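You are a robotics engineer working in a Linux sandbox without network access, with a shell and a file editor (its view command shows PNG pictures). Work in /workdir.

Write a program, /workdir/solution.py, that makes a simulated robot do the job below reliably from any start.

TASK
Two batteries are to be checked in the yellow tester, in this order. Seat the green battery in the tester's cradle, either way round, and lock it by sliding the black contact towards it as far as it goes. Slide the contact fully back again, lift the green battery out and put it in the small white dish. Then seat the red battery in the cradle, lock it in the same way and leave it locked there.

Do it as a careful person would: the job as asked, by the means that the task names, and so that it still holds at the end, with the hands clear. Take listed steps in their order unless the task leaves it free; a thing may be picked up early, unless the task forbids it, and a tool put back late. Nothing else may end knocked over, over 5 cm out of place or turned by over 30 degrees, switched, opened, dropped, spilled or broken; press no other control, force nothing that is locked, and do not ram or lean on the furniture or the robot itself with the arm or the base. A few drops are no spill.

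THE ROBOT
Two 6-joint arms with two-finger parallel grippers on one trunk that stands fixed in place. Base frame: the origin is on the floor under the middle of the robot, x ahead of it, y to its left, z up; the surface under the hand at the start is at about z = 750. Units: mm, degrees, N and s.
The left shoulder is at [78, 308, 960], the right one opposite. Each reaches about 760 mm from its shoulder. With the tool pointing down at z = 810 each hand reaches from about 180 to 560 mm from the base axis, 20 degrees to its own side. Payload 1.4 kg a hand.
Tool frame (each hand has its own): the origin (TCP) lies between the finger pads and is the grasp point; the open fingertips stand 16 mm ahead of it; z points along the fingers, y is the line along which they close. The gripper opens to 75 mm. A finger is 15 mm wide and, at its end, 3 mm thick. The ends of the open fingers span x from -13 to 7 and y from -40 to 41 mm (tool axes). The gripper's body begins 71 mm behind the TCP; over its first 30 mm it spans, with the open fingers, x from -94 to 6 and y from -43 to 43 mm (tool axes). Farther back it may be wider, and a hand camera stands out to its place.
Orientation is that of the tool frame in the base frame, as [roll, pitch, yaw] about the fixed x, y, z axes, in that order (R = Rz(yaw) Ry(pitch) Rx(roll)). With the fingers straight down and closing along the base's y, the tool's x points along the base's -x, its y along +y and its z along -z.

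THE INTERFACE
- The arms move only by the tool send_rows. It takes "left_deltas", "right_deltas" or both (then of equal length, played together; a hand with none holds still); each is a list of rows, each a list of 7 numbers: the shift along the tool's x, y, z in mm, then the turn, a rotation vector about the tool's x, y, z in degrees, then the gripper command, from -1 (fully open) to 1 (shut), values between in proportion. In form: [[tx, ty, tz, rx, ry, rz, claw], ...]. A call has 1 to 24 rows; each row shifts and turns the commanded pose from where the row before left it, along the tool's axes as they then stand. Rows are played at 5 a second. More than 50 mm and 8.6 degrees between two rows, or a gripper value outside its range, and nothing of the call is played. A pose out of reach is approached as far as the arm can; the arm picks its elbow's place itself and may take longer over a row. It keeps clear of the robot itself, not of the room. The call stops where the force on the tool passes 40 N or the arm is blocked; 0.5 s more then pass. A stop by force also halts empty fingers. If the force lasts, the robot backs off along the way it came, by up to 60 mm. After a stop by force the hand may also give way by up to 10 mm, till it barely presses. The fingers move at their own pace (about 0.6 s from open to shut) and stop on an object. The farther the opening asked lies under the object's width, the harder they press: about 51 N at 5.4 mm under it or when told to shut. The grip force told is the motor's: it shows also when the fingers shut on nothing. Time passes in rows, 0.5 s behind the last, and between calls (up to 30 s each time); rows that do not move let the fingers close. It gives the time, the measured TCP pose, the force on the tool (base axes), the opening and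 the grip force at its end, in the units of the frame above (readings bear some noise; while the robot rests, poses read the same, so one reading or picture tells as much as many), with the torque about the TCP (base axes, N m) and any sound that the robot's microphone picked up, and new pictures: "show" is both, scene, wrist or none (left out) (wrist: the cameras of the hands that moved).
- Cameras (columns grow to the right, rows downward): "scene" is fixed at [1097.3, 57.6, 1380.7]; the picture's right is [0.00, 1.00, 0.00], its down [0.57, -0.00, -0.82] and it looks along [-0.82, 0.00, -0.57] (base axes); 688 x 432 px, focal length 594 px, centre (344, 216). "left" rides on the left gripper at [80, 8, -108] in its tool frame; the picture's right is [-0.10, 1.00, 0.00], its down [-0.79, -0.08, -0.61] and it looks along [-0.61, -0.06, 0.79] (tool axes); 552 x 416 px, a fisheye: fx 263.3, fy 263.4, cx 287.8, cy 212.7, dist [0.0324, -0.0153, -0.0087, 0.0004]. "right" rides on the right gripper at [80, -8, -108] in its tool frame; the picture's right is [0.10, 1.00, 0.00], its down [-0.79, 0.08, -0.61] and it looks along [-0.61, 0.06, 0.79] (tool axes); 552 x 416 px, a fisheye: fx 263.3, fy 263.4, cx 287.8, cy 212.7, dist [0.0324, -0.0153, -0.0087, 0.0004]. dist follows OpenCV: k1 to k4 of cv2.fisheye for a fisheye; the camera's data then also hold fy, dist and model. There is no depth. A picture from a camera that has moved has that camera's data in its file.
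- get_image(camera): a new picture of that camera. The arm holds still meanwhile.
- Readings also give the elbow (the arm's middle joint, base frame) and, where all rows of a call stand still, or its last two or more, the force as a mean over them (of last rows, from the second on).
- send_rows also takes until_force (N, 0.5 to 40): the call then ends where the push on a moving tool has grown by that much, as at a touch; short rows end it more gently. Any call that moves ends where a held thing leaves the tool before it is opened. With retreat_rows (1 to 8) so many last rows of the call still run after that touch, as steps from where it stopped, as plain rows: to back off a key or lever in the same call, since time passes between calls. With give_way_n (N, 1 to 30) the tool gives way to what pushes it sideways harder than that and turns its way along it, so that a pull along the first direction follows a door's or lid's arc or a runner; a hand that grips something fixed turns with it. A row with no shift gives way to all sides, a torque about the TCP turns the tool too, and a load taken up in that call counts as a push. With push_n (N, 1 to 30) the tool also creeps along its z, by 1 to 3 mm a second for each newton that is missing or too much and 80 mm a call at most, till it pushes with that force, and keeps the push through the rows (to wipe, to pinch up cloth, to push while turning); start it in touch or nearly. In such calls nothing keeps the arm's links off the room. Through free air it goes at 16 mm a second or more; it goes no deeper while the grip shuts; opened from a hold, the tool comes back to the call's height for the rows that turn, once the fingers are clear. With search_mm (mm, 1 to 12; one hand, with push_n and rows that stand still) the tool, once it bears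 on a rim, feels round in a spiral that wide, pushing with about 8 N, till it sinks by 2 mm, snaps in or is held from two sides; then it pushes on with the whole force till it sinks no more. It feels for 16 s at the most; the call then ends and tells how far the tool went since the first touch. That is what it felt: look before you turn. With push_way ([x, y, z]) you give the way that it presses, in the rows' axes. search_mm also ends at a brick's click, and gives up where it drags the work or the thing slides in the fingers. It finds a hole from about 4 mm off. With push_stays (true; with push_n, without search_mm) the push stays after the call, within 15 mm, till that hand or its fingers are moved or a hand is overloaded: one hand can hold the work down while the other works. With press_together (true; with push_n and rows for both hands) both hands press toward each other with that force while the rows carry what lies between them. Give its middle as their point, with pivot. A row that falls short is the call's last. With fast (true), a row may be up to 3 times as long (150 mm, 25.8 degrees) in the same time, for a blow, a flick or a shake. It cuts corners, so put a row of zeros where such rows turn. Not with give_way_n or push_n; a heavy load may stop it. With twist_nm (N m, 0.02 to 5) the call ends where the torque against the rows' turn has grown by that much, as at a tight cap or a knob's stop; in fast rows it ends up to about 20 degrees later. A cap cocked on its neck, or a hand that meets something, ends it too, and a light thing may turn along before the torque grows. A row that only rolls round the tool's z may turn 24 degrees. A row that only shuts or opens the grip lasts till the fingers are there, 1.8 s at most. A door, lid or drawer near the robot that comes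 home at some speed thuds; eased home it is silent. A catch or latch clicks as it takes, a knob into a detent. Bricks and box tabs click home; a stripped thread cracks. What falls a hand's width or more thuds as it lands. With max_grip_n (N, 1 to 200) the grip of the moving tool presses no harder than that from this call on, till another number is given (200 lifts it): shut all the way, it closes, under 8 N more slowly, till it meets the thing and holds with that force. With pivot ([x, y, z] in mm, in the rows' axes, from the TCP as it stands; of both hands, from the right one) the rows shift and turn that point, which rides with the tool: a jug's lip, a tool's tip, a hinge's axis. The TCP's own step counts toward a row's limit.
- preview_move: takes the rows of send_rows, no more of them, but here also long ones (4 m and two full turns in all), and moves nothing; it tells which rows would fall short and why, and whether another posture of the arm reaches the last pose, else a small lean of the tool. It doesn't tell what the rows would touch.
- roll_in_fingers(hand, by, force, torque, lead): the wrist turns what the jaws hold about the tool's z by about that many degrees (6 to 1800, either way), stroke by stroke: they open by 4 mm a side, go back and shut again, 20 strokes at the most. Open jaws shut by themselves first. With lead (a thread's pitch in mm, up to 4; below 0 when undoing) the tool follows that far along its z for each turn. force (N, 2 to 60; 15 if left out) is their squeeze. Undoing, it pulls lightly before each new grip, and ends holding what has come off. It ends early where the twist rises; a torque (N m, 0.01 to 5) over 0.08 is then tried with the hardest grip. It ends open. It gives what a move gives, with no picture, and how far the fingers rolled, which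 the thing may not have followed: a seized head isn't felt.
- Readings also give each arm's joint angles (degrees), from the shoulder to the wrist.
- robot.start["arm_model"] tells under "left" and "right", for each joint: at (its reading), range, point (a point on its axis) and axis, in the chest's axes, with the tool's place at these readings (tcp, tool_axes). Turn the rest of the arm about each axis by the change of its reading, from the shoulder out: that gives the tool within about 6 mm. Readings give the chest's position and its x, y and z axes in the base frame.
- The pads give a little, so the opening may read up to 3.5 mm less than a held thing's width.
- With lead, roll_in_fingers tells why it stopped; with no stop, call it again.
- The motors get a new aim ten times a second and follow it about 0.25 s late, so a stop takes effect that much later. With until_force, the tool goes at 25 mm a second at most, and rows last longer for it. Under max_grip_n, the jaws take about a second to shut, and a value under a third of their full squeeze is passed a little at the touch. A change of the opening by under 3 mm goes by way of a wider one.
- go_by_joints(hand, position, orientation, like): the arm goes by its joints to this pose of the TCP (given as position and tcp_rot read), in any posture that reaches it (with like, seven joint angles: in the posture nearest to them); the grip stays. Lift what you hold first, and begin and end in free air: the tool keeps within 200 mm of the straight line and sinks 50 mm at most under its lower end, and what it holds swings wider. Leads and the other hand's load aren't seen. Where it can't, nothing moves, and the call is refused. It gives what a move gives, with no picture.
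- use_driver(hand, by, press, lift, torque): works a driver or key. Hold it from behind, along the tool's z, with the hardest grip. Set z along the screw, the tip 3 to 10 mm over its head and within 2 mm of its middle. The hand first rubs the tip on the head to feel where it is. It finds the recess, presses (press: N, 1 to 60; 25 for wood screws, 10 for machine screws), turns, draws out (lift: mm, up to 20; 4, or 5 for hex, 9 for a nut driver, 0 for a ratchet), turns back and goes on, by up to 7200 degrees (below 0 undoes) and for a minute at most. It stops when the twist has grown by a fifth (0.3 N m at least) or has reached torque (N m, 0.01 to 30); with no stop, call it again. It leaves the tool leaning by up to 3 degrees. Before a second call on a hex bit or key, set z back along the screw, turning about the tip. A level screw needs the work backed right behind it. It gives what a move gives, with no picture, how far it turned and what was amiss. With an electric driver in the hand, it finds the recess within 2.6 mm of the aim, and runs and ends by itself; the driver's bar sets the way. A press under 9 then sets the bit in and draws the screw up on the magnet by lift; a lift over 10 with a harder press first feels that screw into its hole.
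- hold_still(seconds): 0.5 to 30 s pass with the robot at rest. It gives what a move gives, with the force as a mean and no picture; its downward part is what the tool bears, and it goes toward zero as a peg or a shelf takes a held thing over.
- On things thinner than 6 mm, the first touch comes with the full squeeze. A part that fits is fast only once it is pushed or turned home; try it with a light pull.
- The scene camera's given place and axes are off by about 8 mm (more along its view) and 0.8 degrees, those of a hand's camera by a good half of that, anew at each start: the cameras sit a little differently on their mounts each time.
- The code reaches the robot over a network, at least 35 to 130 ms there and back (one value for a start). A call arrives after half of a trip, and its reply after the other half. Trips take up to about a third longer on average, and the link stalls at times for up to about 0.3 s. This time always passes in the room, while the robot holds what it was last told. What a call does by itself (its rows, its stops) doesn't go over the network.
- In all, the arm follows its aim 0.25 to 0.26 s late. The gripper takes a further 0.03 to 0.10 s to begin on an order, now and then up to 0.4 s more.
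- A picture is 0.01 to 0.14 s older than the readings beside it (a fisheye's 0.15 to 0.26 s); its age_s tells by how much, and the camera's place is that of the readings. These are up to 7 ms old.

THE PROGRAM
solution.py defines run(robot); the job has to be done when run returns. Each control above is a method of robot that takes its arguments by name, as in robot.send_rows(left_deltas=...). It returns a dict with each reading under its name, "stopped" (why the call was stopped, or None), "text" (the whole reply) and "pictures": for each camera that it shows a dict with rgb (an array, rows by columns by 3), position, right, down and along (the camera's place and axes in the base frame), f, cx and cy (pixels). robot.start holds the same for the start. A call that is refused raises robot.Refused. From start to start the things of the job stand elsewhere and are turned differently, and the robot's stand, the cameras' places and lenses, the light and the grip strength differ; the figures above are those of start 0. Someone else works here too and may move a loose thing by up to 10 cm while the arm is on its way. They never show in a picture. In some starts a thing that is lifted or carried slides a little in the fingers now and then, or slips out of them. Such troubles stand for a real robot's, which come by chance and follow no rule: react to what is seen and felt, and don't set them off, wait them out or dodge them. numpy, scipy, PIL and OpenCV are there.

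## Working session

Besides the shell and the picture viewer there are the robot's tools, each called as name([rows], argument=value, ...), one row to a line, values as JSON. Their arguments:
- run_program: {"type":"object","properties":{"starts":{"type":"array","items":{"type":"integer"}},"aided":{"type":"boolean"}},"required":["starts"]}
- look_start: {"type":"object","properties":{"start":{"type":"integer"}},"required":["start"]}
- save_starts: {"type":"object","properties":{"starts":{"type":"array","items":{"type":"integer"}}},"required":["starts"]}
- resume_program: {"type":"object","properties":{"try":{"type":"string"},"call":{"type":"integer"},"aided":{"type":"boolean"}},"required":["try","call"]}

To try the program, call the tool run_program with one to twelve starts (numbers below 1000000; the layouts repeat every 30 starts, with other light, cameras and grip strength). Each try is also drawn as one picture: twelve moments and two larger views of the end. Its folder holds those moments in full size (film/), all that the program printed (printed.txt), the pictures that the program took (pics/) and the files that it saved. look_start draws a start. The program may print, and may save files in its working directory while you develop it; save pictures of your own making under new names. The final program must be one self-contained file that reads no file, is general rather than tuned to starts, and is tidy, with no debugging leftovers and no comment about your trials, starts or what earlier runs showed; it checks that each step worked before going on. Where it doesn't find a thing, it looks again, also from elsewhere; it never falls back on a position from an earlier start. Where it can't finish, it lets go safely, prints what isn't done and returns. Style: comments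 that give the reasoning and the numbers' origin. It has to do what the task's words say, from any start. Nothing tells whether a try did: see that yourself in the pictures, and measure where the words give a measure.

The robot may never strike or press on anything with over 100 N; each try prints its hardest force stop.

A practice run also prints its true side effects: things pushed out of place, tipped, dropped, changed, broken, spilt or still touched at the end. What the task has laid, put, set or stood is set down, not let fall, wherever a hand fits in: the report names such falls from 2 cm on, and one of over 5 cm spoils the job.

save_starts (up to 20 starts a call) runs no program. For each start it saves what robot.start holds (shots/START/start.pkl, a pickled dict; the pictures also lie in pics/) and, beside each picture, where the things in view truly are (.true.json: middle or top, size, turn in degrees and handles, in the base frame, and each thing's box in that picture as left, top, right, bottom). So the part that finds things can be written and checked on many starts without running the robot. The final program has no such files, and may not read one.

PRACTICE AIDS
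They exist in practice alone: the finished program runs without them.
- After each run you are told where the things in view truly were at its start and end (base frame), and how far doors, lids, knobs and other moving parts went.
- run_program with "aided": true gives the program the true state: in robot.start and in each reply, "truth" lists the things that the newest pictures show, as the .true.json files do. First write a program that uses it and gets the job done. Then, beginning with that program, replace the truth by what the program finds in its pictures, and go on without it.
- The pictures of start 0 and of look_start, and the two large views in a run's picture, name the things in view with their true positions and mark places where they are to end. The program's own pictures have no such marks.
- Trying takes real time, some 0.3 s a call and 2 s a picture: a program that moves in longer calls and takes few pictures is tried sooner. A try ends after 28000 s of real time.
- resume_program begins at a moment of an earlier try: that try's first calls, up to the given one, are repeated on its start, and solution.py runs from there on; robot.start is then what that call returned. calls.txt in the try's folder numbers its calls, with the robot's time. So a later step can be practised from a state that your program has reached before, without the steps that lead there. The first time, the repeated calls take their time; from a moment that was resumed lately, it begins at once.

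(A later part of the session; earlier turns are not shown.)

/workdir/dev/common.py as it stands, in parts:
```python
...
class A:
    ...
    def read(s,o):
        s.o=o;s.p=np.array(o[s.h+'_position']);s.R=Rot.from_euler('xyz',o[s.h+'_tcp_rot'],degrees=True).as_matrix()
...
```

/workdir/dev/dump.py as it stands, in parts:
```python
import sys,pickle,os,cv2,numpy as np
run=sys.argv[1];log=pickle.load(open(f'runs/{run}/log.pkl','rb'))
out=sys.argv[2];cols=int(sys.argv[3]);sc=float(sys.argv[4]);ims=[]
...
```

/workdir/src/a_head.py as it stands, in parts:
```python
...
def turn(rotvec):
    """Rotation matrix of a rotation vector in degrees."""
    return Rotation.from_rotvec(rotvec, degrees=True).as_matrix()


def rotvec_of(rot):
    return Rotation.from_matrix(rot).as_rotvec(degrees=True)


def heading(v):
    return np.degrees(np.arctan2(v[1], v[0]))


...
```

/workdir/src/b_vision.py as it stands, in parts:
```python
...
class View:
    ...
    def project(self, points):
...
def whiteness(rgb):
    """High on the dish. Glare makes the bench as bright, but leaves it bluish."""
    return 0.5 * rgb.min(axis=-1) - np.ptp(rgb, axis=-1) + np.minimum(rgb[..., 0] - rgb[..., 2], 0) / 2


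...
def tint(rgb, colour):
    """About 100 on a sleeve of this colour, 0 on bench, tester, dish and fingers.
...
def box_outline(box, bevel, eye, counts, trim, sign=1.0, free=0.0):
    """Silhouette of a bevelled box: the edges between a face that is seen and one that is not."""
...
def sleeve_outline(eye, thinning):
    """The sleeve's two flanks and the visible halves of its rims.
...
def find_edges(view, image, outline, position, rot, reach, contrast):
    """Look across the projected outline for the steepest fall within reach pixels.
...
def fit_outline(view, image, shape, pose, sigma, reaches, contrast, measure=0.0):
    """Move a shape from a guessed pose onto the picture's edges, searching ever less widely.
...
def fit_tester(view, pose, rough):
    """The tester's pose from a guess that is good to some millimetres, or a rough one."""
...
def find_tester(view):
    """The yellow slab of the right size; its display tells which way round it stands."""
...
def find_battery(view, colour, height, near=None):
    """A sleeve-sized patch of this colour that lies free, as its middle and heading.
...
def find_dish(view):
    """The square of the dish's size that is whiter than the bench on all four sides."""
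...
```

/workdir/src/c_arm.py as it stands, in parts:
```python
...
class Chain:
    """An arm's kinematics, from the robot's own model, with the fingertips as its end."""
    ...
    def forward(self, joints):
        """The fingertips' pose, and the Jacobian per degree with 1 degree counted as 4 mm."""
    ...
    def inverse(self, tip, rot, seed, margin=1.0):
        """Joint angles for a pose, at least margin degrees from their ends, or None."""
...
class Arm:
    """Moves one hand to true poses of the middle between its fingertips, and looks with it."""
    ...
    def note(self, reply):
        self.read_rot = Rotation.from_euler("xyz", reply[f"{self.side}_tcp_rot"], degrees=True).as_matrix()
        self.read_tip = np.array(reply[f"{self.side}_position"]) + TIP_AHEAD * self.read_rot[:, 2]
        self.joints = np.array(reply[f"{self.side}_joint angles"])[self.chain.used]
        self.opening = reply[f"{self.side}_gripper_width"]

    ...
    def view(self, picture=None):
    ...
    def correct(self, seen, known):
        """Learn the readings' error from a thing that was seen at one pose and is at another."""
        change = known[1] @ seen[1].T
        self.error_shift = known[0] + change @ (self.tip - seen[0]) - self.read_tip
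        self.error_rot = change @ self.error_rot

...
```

View /tmp/m.png

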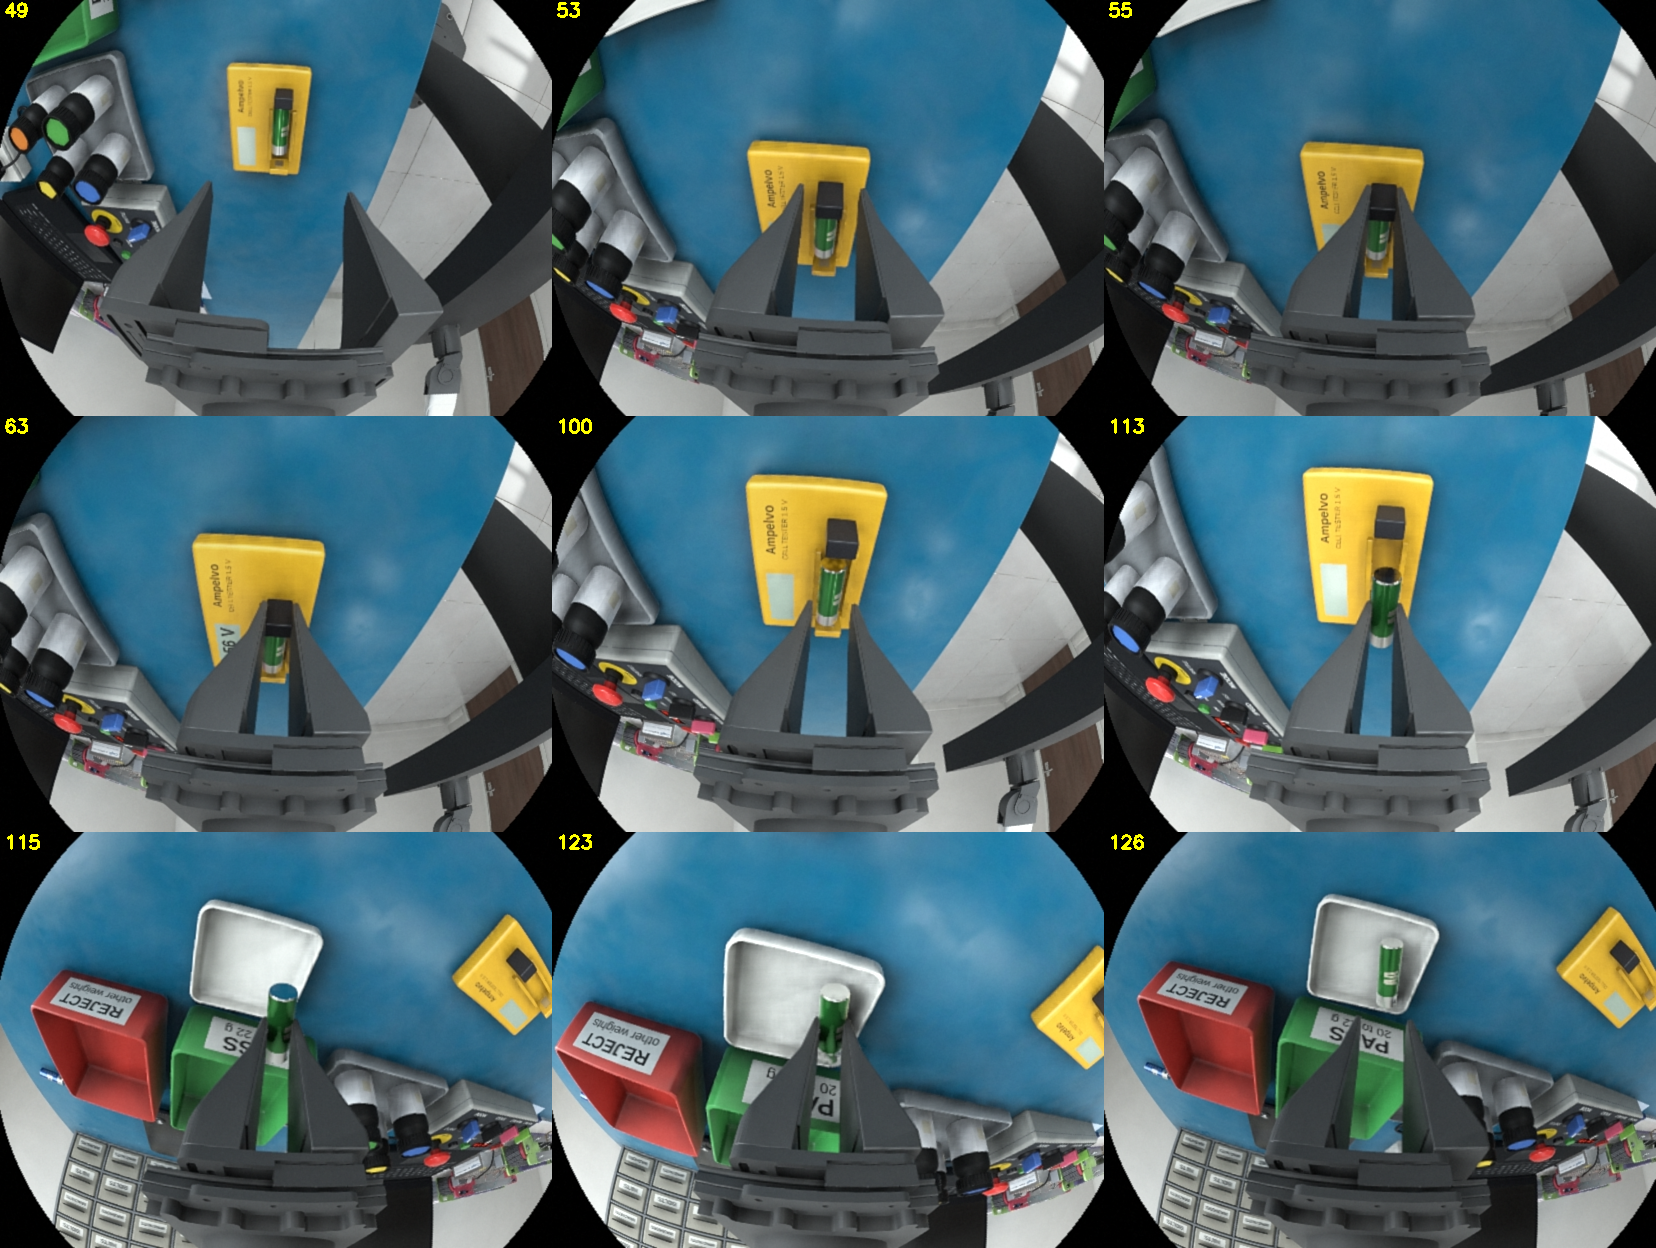

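View /tmp/m2.png

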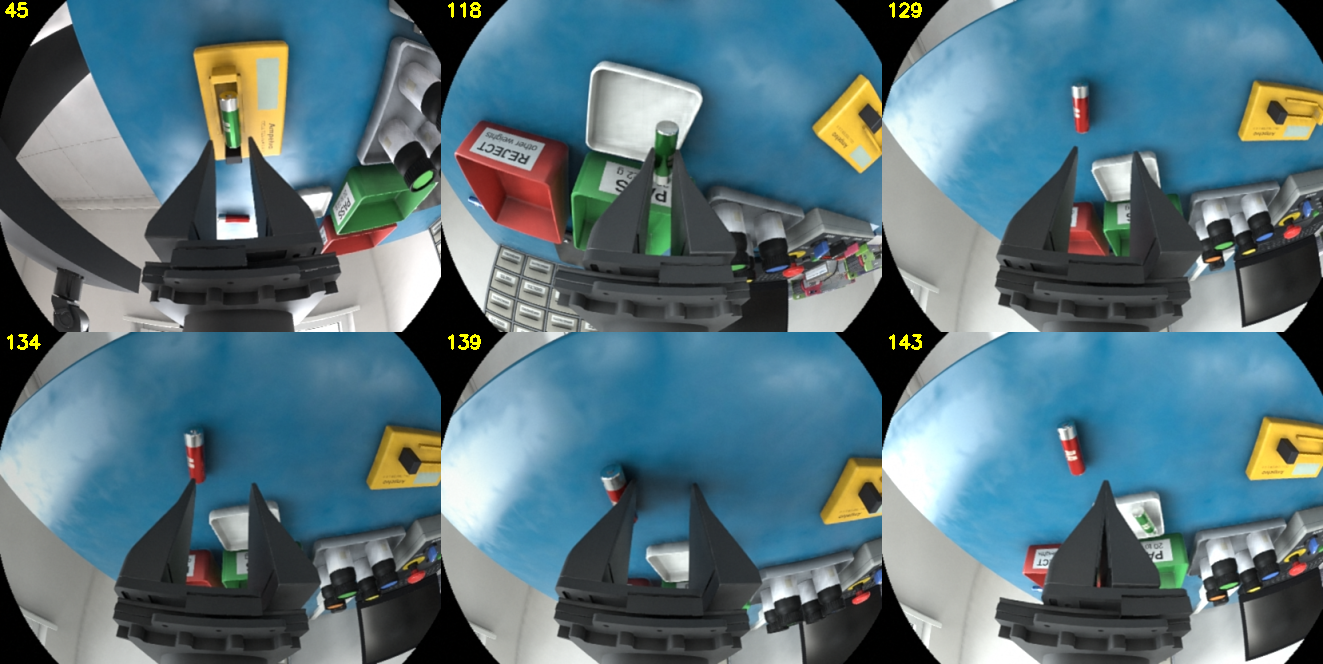

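```bash
cd /workdir; cat > dev/fric.py <<'E'
import sys,pickle
exec(open('src/a_head.py').read()+open('src/b_vision.py').read()+open('src/c_arm.py').read())
np.set_printoptions(precision=2,suppress=True,linewidth=220,sign=' ',floatmode='fixed')
log=pickle.load(open(f'runs/{sys.argv[1]}/log.pkl','rb'));st=log[0][2]
for side in ('left','right'):
    ch=Chain(st,side);q=np.array(st[side+'_joint angles'])[ch.used];c=q.copy()
    tip,rot,_=ch.forward(c);tcp=tip-16*rot[:,2]
    for k,(n,a,o) in enumerate(log):
        if n=='go_by_joints' and a['hand']==side: break
        if n=='send_rows' and side+'_deltas' in a:
            for r in a[side+'_deltas']:
                tcp=tcp+rot@r[:3];rot=rot@turn(r[3:6]);c0=c;c=ch.inverse(tcp+16*rot[:,2],rot,c,-10)
            q0=q;q=np.array(o[side+'_joint angles'])[ch.used]
            print(f'{k:3d}',side[0],f"{len(a[side+'_deltas']):2d}",'dq',q-q0,'lag',c-q)
E
python dev/fric.py 005_start0 | cut -c1-130
```

```text
  2 l 24 dq [ 64.20  38.90 -29.90 -15.30  -7.40 -20.50] lag [ 0.21  1.05 -0.85  0.55 -0.31 -0.45]
  3 l  2 dq [ 1.70  6.40 -9.70  3.40 -0.50 -3.40] lag [ 0.09  0.84 -0.64  0.33 -0.48 -0.38]
  5 l 19 dq [-23.60 -12.40  24.80 -16.70   8.30  69.30] lag [-0.29 -0.68  0.12 -0.12  0.06  0.16]
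  7 l  5 dq [  0.10   4.70   7.60 -12.00  -0.90  -0.40] lag [ 0.03  0.79  0.25 -0.17  0.04 -0.40]
  8 l  2 dq [-0.10 -0.30 -0.40  0.70  1.10  0.50] lag [-0.27 -0.80 -0.75  0.10  0.05 -0.00]
  9 l  2 dq [ 0.10  0.20  0.60 -1.10 -0.70 -0.60] lag [ 0.02  0.82  0.04  0.04 -0.27 -0.44]
 10 l  2 dq [-0.30 -0.10 -1.10  1.20  0.30  0.10] lag [-0.08 -0.10 -0.36  0.01  0.33  0.40]
 12 l  6 dq [ 0.30  2.30  3.30 -5.60 -0.20  0.20] lag [ 0.02  1.01 -0.11  0.11 -0.30  0.26]
 14 l  4 dq [-0.30  1.60  0.10 -1.10  0.30 -0.10] lag [-0.15  0.72 -0.39 -0.44  0.20 -0.48]
 15 l  3 dq [ 0.20  0.60  0.00 -0.70 -0.40  0.00] lag [ 0.05  0.66  0.44 -0.54 -0.20  0.36]
 16 l  3 dq [-0.10  0.00  0.00  0.00  0.20  0.30] lag [-0.25  1.22  0.68 -1.34  0.40  0.06]
 17 l  4 dq [ 0.20  0.00  0.10 -0.20 -0.10 -0.40] lag [-0.05  1.79  0.79 -1.93 -0.30 -0.38]
 18 l  2 dq [ 0.00 -0.10  0.00  0.30  0.00  0.10] lag [-0.11  0.16 -0.43 -0.06 -0.03 -0.17]
 20 l  4 dq [ 0.00  0.00  0.00  0.00  0.00  0.00] lag [-0.11  0.16 -0.43 -0.06 -0.03 -0.17]
 22 l  8 dq [-0.30 -4.80 -3.40  7.50  0.30  0.10] lag [-0.15 -0.82 -0.93  0.70  0.20  0.26]
 24 l 19 dq [ 26.40  14.90 -29.10  15.50 -10.40 -66.20] lag [ 0.14  0.29  0.24  0.00 -0.03 -0.59]
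 26 l  3 dq [ 0.30 -0.60  4.60 -4.40  0.90  0.20] lag [ 0.20 -1.01  0.16 -0.10  0.41  0.32]
 27 l  2 dq [ 0.10  0.30 -1.40  0.90 -0.30  0.10] lag [ 0.14  0.57 -0.10  0.11 -0.15  0.24]
 28 l  2 dq [-0.20 -0.20  1.10 -0.60  0.30  0.00] lag [-0.05 -1.03  0.42 -0.41  0.35  0.10]
 29 l  2 dq [ 0.20  0.10 -0.40  0.10 -0.30 -0.10] lag [ 0.14  0.68 -0.70  0.46 -0.15 -0.04]
 31 l  5 dq [ 0.10  0.70  2.60 -3.10  0.40  0.40] lag [ 0.09  0.89 -0.07 -0.19  0.35  0.07]
 32 l  2 dq [-0.20  0.50 -1.60  1.10 -0.40 -0.50] lag [-0.11  0.48 -0.11 -0.25 -0.12 -0.37]
 34 l  4 dq [-0.10  0.20  1.20 -1.90  0.00  0.30] lag [-0.34  0.69  1.21 -1.00  0.05  0.16]
 36 l  3 dq [ 0.00 -0.40  0.90 -0.70  0.10 -0.10] lag [-0.38  1.48  0.78 -1.24  0.53 -0.47]
 38 l  5 dq [ 0.00  0.00  0.20 -0.30  0.10  0.00] lag [-0.40  1.93  1.06 -1.80  0.53 -0.58]
 40 l  2 dq [ 0.10 -0.30  0.20  0.00 -0.10  0.10] lag [-0.16  0.06 -0.14 -0.27  0.24 -0.20]
 42 l  4 dq [ 0.00  0.00  0.00 -0.20  0.10 -0.10] lag [-0.16  0.06 -0.14 -0.07  0.14 -0.10]
 44 l  7 dq [-0.30 -2.30 -4.60  6.90 -0.50 -0.20] lag [-0.15 -0.55 -0.61  0.37 -0.08 -0.44]
 46 l  8 dq [ -9.40 -19.10  18.80   3.20  -1.20  -9.40] lag [-0.14 -1.11  0.61  0.23 -0.35 -0.25]
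 47 l 22 dq [-59.10 -28.00  34.60   2.70   6.90  30.30] lag [-0.05  0.49 -0.59  0.24  0.20  0.61]
  1 r 16 dq [-49.30   2.10  16.00 -17.90   1.00 -49.40] lag [-0.34  0.67 -0.64 -0.33 -0.20 -0.28]
 48 r 21 dq [ 55.70  26.30 -32.40   0.80  -9.10 -33.80] lag [ 0.18  0.40 -0.48  0.20 -0.39 -0.10]
 50 r  5 dq [ -1.20   6.20   7.10 -10.70   1.10  -2.10] lag [-0.28  0.60  0.40 -0.23  0.16 -0.58]
 52 r  8 dq [-0.10  1.10  4.00 -5.80  0.30 -0.10] lag [-0.16  0.24  0.90 -0.84  0.19 -0.32]
 54 r  4 dq [ 0.00  0.00  0.40 -0.50  0.10  0.00] lag [-0.16  0.24  0.50 -0.34  0.09 -0.32]
 56 r  3 dq [-2.40  0.70 -2.30  2.90 -6.00 -3.40] lag [-0.19  0.90 -0.57 -0.30 -1.74 -0.96]
 58 r  5 dq [ 1.00  0.30 -0.40 -0.40  0.70  1.50] lag [ 0.29  0.68 -0.75 -0.72 -0.42  0.23]
 60 r  5 dq [ 1.50  0.90 -1.60  0.10  1.30  2.30] lag [ 0.26  0.54 -0.48 -0.82 -0.62 -0.04]
 62 r  5 dq [ 1.10  0.70 -1.20  0.10  0.70  1.70] lag [ 0.28  0.56 -0.52 -0.92 -0.35  0.14]
 64 r  5 dq [ 1.10  0.70 -1.00  0.00  1.50  2.10] lag [ 0.45  0.71 -1.00 -0.69 -0.91 -0.11]
 66 r  7 dq [ 1.30  1.40 -2.50  1.20  1.10  2.00] lag [ 0.66  0.86 -1.10 -0.16 -0.61  0.43]
 68 r  8 dq [ 2.00  2.40 -4.60  2.00  1.00  2.70] lag [ 0.48  0.63 -0.40 -0.29 -0.42  0.23]
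 70 r  2 dq [-0.10 -0.10  0.20 -0.10  0.10  0.00] lag [ 0.05 -0.42 -0.14 -0.04 -0.22  0.03]
 72 r  4 dq [ 0.00  0.00  0.00  0.00  0.00  0.00] lag [ 0.05 -0.42 -0.14 -0.04 -0.22  0.03]
 74 r  6 dq [ 0.00 -4.10 -0.50  2.80  0.30  0.40] lag [ 0.24 -1.14 -0.31  0.15  0.28  0.44]
 76 r 10 dq [-0.20  2.60  3.30 -5.20 -0.10 -0.20] lag [-0.13  0.58  0.38 -0.24 -0.51 -0.47]
 77 r  2 dq [ 0.20  0.10 -1.60  1.20 -0.30 -0.20] lag [ 0.07 -0.31  0.47 -0.34 -0.21 -0.32]
 78 r  3 dq [-0.30 -0.30  2.20 -1.70  0.60  0.30] lag [-0.03 -1.00  0.13  0.08  0.15  0.22]
 79 r  2 dq [ 0.30  0.40 -1.50  1.20 -0.40 -0.40] lag [ 0.16  0.50 -0.16  0.23 -0.39 -0.31]
 81 r  4 dq [ 0.00  0.00  0.10  0.00 -0.10 -0.10] lag [ 0.16  0.50 -0.26  0.23 -0.29 -0.21]
 82 r  3 dq [-0.30 -0.80  1.30 -1.20  0.20  0.00] lag [-0.22 -0.95  0.61  0.25  0.36 -0.39]
 84 r  5 dq [-0.80 -1.10  1.90 -1.00 -0.80 -0.70] lag [-0.40 -1.14  0.83 -0.03  0.08 -0.56]
 86 r  5 dq [-0.80 -1.10  2.30 -0.80  0.40 -0.70] lag [-0.32 -1.26  0.73 -0.56  0.08 -0.42]
 88 r  3 dq [ 0.00 -0.50  0.80 -0.80  0.20  0.00] lag [-0.42 -1.14  0.82 -0.01  0.49 -0.07]
 90 r  5 dq [-0.80 -0.70  1.30 -0.80 -1.40 -0.90] lag [-0.55 -1.24  0.81  0.27  0.34 -0.54]
 92 r  6 dq [-1.40 -1.50  2.50 -1.20 -1.20 -1.20] lag [-0.36 -0.99  0.54  0.23  0.38 -0.57]
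 94 r  2 dq [ 0.10  0.10 -0.10  0.10 -0.10  0.00] lag [-0.02 -0.39  0.31 -0.15  0.04 -0.00]
 95 r  4 dq [ 0.00  0.00  0.00  0.00  0.00  0.00] lag [-0.02 -0.39  0.31 -0.15  0.04 -0.00]
 96 r  6 dq [-2.60 -2.00 -3.10  6.00 -6.70 -4.20] lag [-0.20 -0.97 -0.22  0.15 -0.51 -0.16]
 98 r  4 dq [ 5.20  7.30 -9.20  1.10  2.30  6.60] lag [ 0.32  0.49 -0.49  0.46  0.45  0.14]
 99 r  2 dq [ 0.10 -0.20 -0.10  0.10  0.20 -0.70] lag [ 0.26 -1.23 -0.47  0.45  0.32 -0.20]
101 r  6 dq [ 3.40  3.90 -3.10  0.50  7.20  4.70] lag [ 0.25  0.80 -0.67  0.37  0.48  0.13]
103 r  3 dq [ 0.10  0.80 -0.50 -0.80  0.40 -0.30] lag [ 0.22  0.63 -0.06 -0.42  0.34 -0.45]
105 r  4 dq [-0.20 -0.30  0.50 -0.30 -0.20 -0.20] lag [-0.14  1.46  1.00 -0.82 -0.49 -0.48]
107 r  5 dq [-0.10 -0.20  0.50 -0.60 -0.10  0.00] lag [-0.32  2.13  0.90 -1.11 -0.58 -0.50]
109 r  2 dq [ 0.10  0.00 -0.20  0.20  0.00  0.00] lag [-0.01 -0.32  0.42 -0.24 -0.02  0.07]
110 r  4 dq [ 0.00 -0.10  0.00  0.10  0.00  0.10] lag [-0.01 -0.22  0.42 -0.34 -0.02 -0.03]
112 r  6 dq [-0.20 -2.00 -2.70  5.60  0.30 -0.20] lag [-0.07 -1.05 -0.90  0.75  0.13 -0.32]
114 r 13 dq [-26.40   2.20  -4.80  -1.10   7.00  43.30] lag [-0.05  0.81 -0.99  0.52  0.28  0.40]
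116 r  2 dq [ 0.20  1.40  2.30 -3.60  0.10 -0.20] lag [ 0.19  0.87 -0.13 -0.25  0.22 -0.27]
117 r  2 dq [-0.20  0.30 -0.70  0.30 -0.10  0.30] lag [-0.01  0.63 -1.07  0.18  0.05  0.02]
119 r  6 dq [ 0.20  1.60  1.70 -3.30  0.20 -0.40] lag [ 0.20  0.70  0.13 -0.44  0.12 -0.17]
120 r  3 dq [-0.20  0.10  0.60 -0.80 -0.20  0.40] lag [ 0.00  1.34  0.03 -0.88 -0.48  0.28]
121 r  4 dq [ 0.30  0.00  0.00 -0.10  0.10 -0.20] lag [ 0.10  1.82  0.31 -1.54  0.22 -0.36]
122 r  2 dq [ 0.00 -0.10  0.00  0.10  0.00  0.10] lag [ 0.12  0.00 -0.43  0.04 -0.14 -0.06]
124 r  4 dq [ 0.00  0.00  0.00  0.00  0.10 -0.10] lag [ 0.12  0.00 -0.43  0.04 -0.24  0.04]
125 r  9 dq [-0.20 -3.00 -6.20  9.00 -0.10  0.00] lag [-0.12 -1.49  0.23 -0.15 -0.59 -0.38]
```

```bash
cd /workdir; cat > dev/off.py <<'E'
import sys,pickle,types
exec(open('src/a_head.py').read()+open('src/b_vision.py').read()+open('src/c_arm.py').read())
np.set_printoptions(precision=1,suppress=True,linewidth=220)
def load(run):
    log=pickle.load(open(f'runs/{run}/log.pkl','rb'));rb=types.SimpleNamespace(start=log[0][2])
    arms={s:Arm(rb,s) for s in ('left','right')}
    def at(k):
        (side,pic),=log[k][2]['pictures'].items();a=arms[side]
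        j=k
        while side+'_position' not in log[j][2]: j-=1
        a.note(log[j][2]);return a,pic
    return log,arms,at
def crop(v,pic,centre,r=50,s=4,marks=(),img=None):
    c=v.project(centre);x0,y0=int(c[0]-r),int(c[1]-r)
    src=pic['rgb'][...,::-1] if img is None else np.repeat(np.clip(img,0,255).astype(np.uint8)[...,None],3,2)
    M=np.array([[s,0,-s*x0],[0,s,-s*y0]],float)
    im=cv2.warpAffine(np.ascontiguousarray(src),M,(2*r*s,2*r*s),flags=cv2.INTER_CUBIC)
    for pts,col in marks:
        for p in v.project(pts): cv2.circle(im,tuple(np.round((p-[x0,y0])*s).astype(int)),1,col,-1)
    return im
def sheet(ims,cols,out='/tmp/m.png'):
    ims=list(ims)
    while len(ims)%cols: ims.append(ims[0]*0)
    cv2.imwrite(out,np.vstack([np.hstack(ims[i:i+cols]) for i in range(0,len(ims),cols)]))
E
cat > dev/s1.py <<'E'
exec(open('dev/off.py').read())
log,arms,at=load('005_start0')
arms['left'].error_rot=turn([3.4,.9,.2]);arms['left'].error_shift=np.array([2,11,-4.])
arms['right'].error_rot=turn([2,-.6,-1.1]);arms['right'].error_shift=np.array([-4,3,0.])
ims=[];tis=[]
for k,col,h in [(6,'green',757),(11,'green',757),(19,'green',757),(23,'green',804),(25,'green',811),(30,'green',799),(45,'green',771),(100,'green',771),(113,'green',804),(126,'green',760),(134,'red',757),(143,'red',757)]:
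    a,pic=at(k);v=a.view(pic);r=find_battery(v,col,h,a.tip)
    print(k,a.tip,r)
    c=r[0] if r else a.tip+7*Z
    ims.append(crop(v,pic,c));tis.append(crop(v,pic,c,img=2.5*tint(v.rgb,col)*(0.5+0.5*v.clear)))
sheet(ims[:4]+tis[:4]+ims[4:8]+tis[4:8],4);sheet(ims[8:]+tis[8:],4,'/tmp/m2.png')
E
python dev/s1.py
```

```text
6 [478.3 155.4 856.8] (array([492.7, 163.2, 757. ]), np.float64(3.3663976533963766))
11 [481.  155.5 796. ] (array([491.6, 162.3, 757. ]), np.float64(3.179687673544689))
19 [476.8 154.1 749.9] (array([491., 159., 757.]), np.float64(0.0))
23 [480.7 155.9 797.8] (array([496.2, 156.8, 804. ]), np.float64(0.0))
25 [421.6 -47.5 804.7] (array([421.2, -61.5, 811. ]), np.float64(90.0))
30 [419.  -48.4 790.5] (array([419. , -60.8, 799. ]), np.float64(90.0))
45 [422.6 -48.2 809.5] (array([423.5, -65.2, 771. ]), np.float64(90.0))
100 [422.4 -20.6 791. ] (array([422.1, -11.6, 771. ]), np.float64(84.80555973819125))
113 [422.9 -17.5 798.4] (array([422. , -23.2, 804. ]), np.float64(90.0))
126 [ 522.6 -199.3  809.5] (array([ 518.6, -199.1,  760. ]), np.float64(16.699183731288386))
134 [ 409.2 -223.2  790.9] (array([ 410.8, -247.9,  757. ]), np.float64(167.90528501722886))
143 [ 411.3 -224.6  800.7] (array([ 411.3, -253.8,  757. ]), np.float64(175.91440207208674))
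```

View /tmp/m.png

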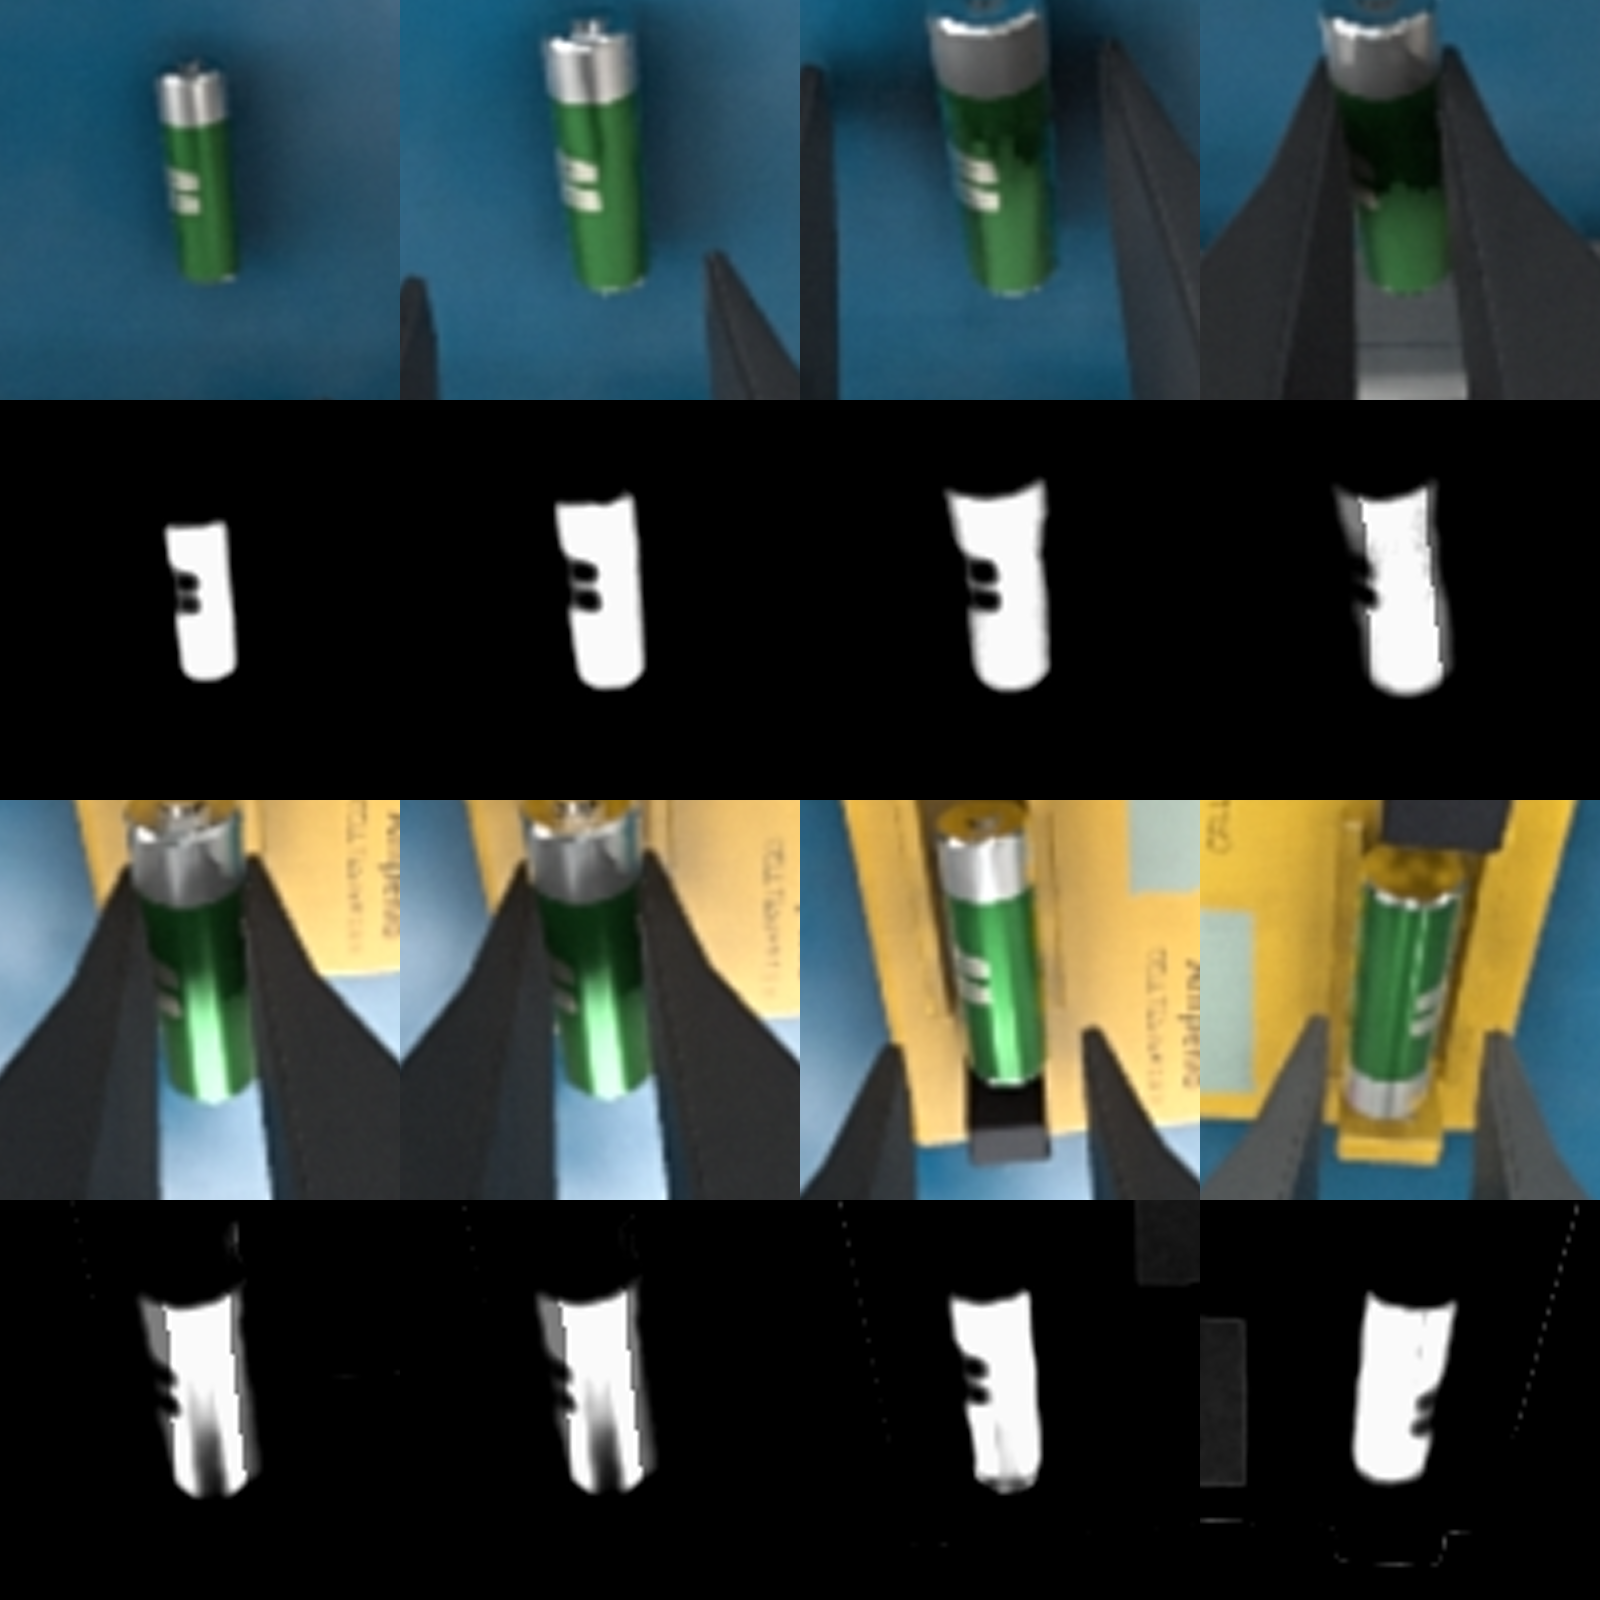

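View /tmp/m2.png

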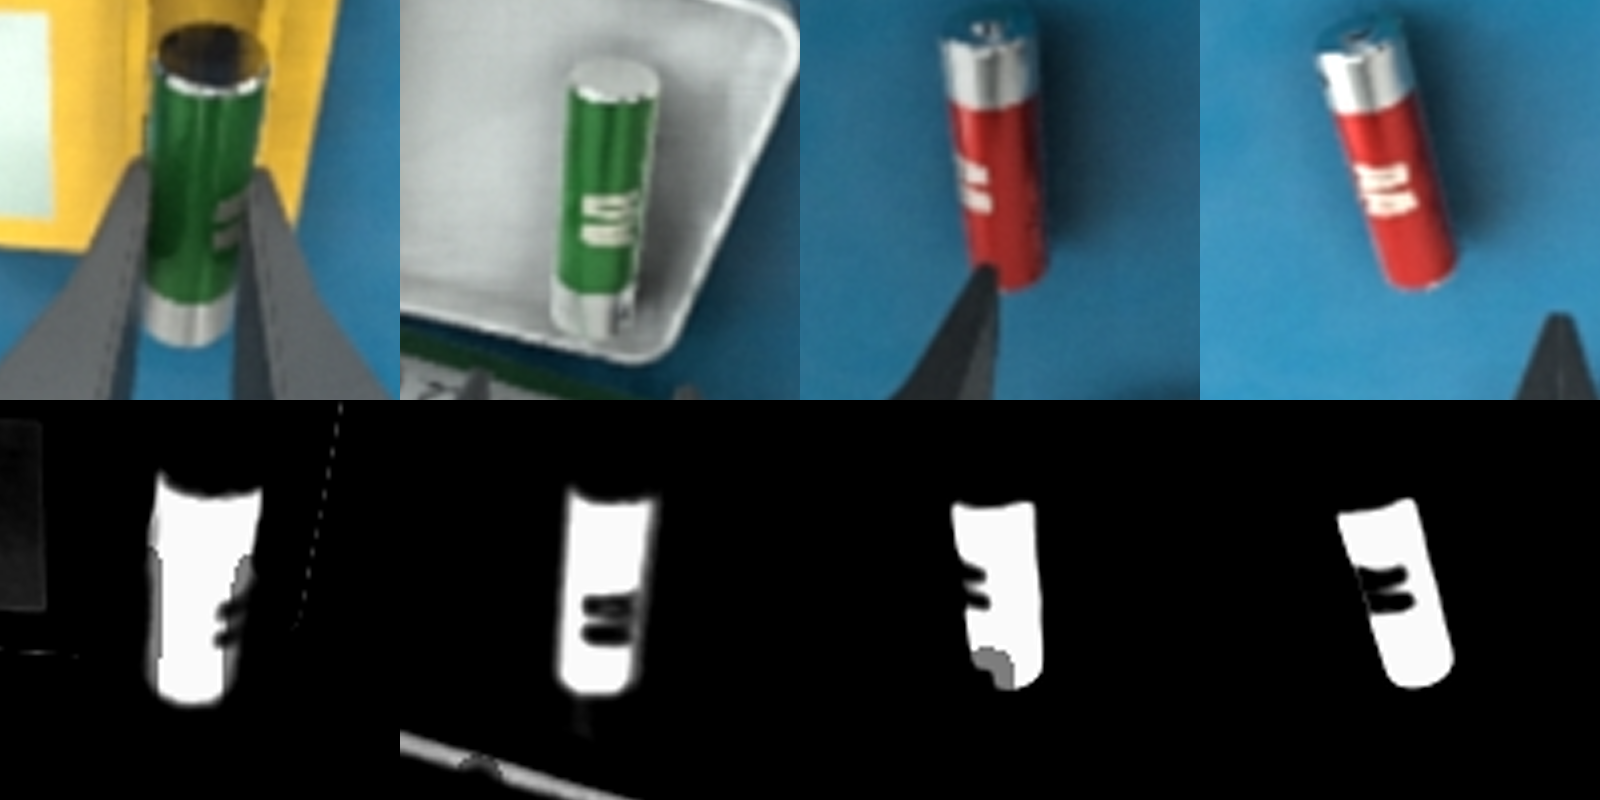

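```bash
cd /workdir; python - <<'E'
import json
T=json.load(open('shots/0/pics/000_scene.true.json'))['things']
for t in T:
    if any(k in t['name'] for k in ('batt','dish','tester','slid')): print(t)
E
cat > dev/s2.py <<'E'
exec(open('dev/off.py').read())
log,arms,at=load('005_start0')
O=np.array([421,-47,764.]);known=(O,np.eye(3))
arms['left'].error_rot=turn([3.4,.9,.2]);arms['left'].error_shift=np.array([2,11,-4.])
arms['right'].error_rot=turn([2,-.6,-1.1]);arms['right'].error_shift=np.array([-4,3,0.])
ims=[]
for k in (43,45,49,51,53,75,100,102,104):
    a,pic=at(k);v=a.view(pic);f=find_tester(v) or fit_tester(v,known,False)
    if not f: continue
    a.correct(f[:2],known);v=a.view(pic);best=None
    for Lx in np.arange(34,44,.5):
        SLEEVE=(-Lx/2,Lx/2)
        g=fit_outline(v,tint(v.rgb,'green'),sleeve_outline,(O+[0,-4 if k<70 else 2,7.25],turn([0,0,90])),[8,2,0,0,0,2,.7],(10,6,3,2),20,0.5)
        out=sleeve_outline((v.eye-g.position)@g.rot,g.measure)
        e,ac,fo,se=find_edges(v,tint(v.rgb,'green'),out,g.position,g.rot,3,20)
        m=np.sum((v.project(out.points@g.rot.T+g.position)-e)*ac,1);s=abs(np.median(m[28:37])+np.median(m[37:]))
        if best is None or s<best[0]: best=(s,Lx,g,out)
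    s,Lx,g,out=best
    print(k,Lx,g.position-O,round(heading(g.rot[:,0]),1),round(g.measure,2),round(g.support,2),round(g.seen,2))
    ims.append(crop(v,pic,g.position,marks=[(out.points@g.rot.T+g.position,(0,0,255))]))
sheet(ims[:8],4)
E
python dev/s2.py
```

```text
{'name': 'aa battery', 'centre': [479.0, 154.0, 757.0], 'size': [50.0, 14.0, 15.0], 'yaw': 3.0, 'tilt': 0, 'foot_top_z': [750.0, 764.0], 'box': [399, 313, 413, 344]}
{'name': 'tester cradle', 'top': [421.0, -47.0, 764.0], 'size': [64.0, 17.0], 'yaw': -90.0}
{'name': 'contact slider', 'centre': [421.0, -86.0, 775.0], 'handles': [[421.0, -86.0, 778.0]], 'moves': 'slides', 'axis': [0.0, 1.0, 0.0], 'now': 0.0, 'shut_open': [0.0, 16.0], 'box': [240, 281, 249, 298]}
{'name': 'white weighing dish', 'centre': [518.0, -225.0, 757.0], 'size': [75.0, 75.0, 14.0], 'yaw': -176.0, 'tilt': 0, 'foot_top_z': [750.0, 764.0], 'box': [105, 322, 168, 353]}
{'name': 'aa battery', 'centre': [408.0, -248.0, 757.0], 'size': [50.0, 14.0, 15.0], 'yaw': -12.0, 'tilt': 0, 'foot_top_z': [750.0, 764.0], 'box': [130, 279, 154, 306]}
{'name': 'cell tester', 'centre': [435.0, -50.0, 765.0], 'size': [115.0, 70.0, 31.0], 'yaw': -90.0, 'tilt': 0, 'foot_top_z': [750.0, 781.0], 'box': [226, 284, 308, 325]}
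43 40.5 [  1.1 -12.    7.3] 89.6 1.27 0.8 1.0
45 37.0 [  1.2 -10.2   7.3] 89.7 1.09 0.85 1.0
49 37.5 [  1.1 -11.8   7.2] 89.7 1.15 0.83 1.0
51 34.5 [  1.3 -10.    7.2] 89.9 1.11 0.78 1.0
53 34.0 [ 1.1 -9.4  7.2] 89.9 1.08 0.59 1.0
75 34.0 [1.4 3.8 7.2] 90.0 1.1 0.67 1.0
100 37.0 [1.3 0.9 7.3] 90.3 0.99 0.87 1.0
102 37.5 [1.5 0.8 7.2] 89.7 0.86 0.86 0.8
104 37.0 [1.3 0.9 7.3] 90.0 0.84 0.83 1.0
```

View /tmp/m.png

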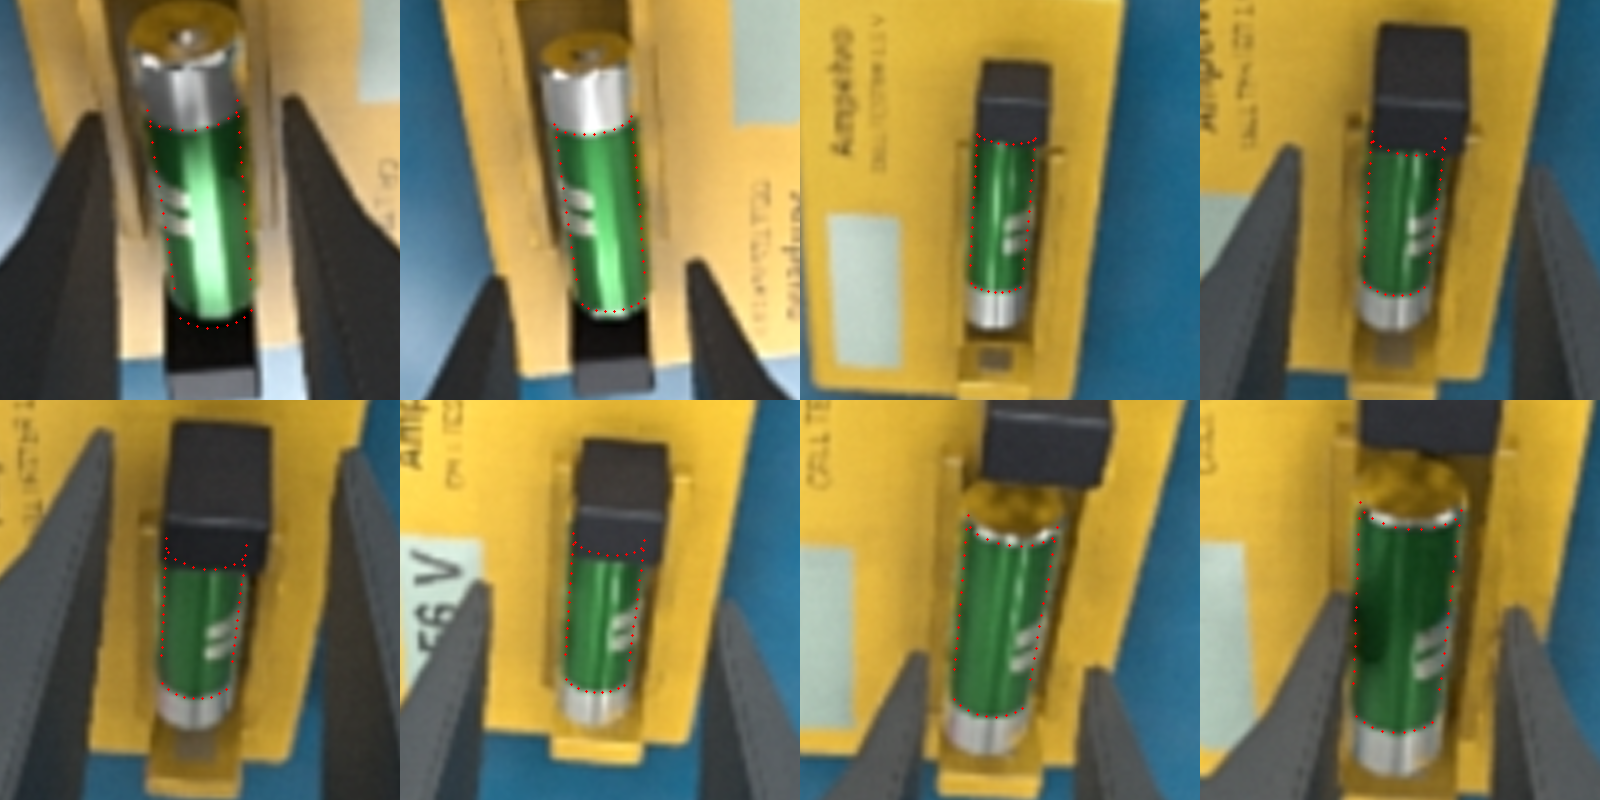

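```bash
cd /workdir; cat > dev/s3.py <<'E'
exec(open('dev/off.py').read())
log,arms,at=load('005_start0')
arms['right'].error_rot=turn([2,-.6,-1.1]);arms['right'].error_shift=np.array([-4,3,0.])
ims=[];ws=[]
DISH=np.array([[-37.5,-37.5,0],[37.5,37.5,14]])
def dish_outline(eye,_): return box_outline(DISH,2,eye,(14,14),7)
for k in (115,118,123,126):
    a,pic=at(k);v=a.view(pic);d=find_dish(v);print(d[0],heading(d[1][:,0]),find_dish.score)
    g=fit_outline(v,whiteness(v.rgb),dish_outline,(d[0]-14*Z,d[1]),[6,6,4,1,1,6,0],(12,8,4,2),15)
    out=dish_outline((v.eye-g.position)@g.rot,0)
    print(k,g.position,rotvec_of(g.rot),round(g.support,2),round(g.seen,2))
    ims.append(crop(v,pic,g.position,r=100,s=2,marks=[(out.points@g.rot.T+g.position,(0,0,255))]))
    ws.append(crop(v,pic,g.position,r=100,s=2,img=whiteness(v.rgb)+128))
sheet(ims+ws,4)
E
python dev/s3.py
```

```text
[ 512. -224.  764.] 0.0 108.724106
115 [ 513.5 -224.8  749.5] [-0.2  2.1  3.3] 0.89 0.96
[ 514. -226.  764.] 0.0 111.87072
118 [ 514.3 -224.5  749.5] [-0.6  2.   3.1] 0.98 0.88
[ 514. -222.  764.] 0.0 103.91504
123 [ 514.6 -221.5  749.4] [-0.3  1.6  3.7] 0.95 0.79
[ 514. -214.  764.] 0.0 110.338844
126 [ 513.8 -216.   751.2] [0.4 1.8 5. ] 0.98 1.0
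```

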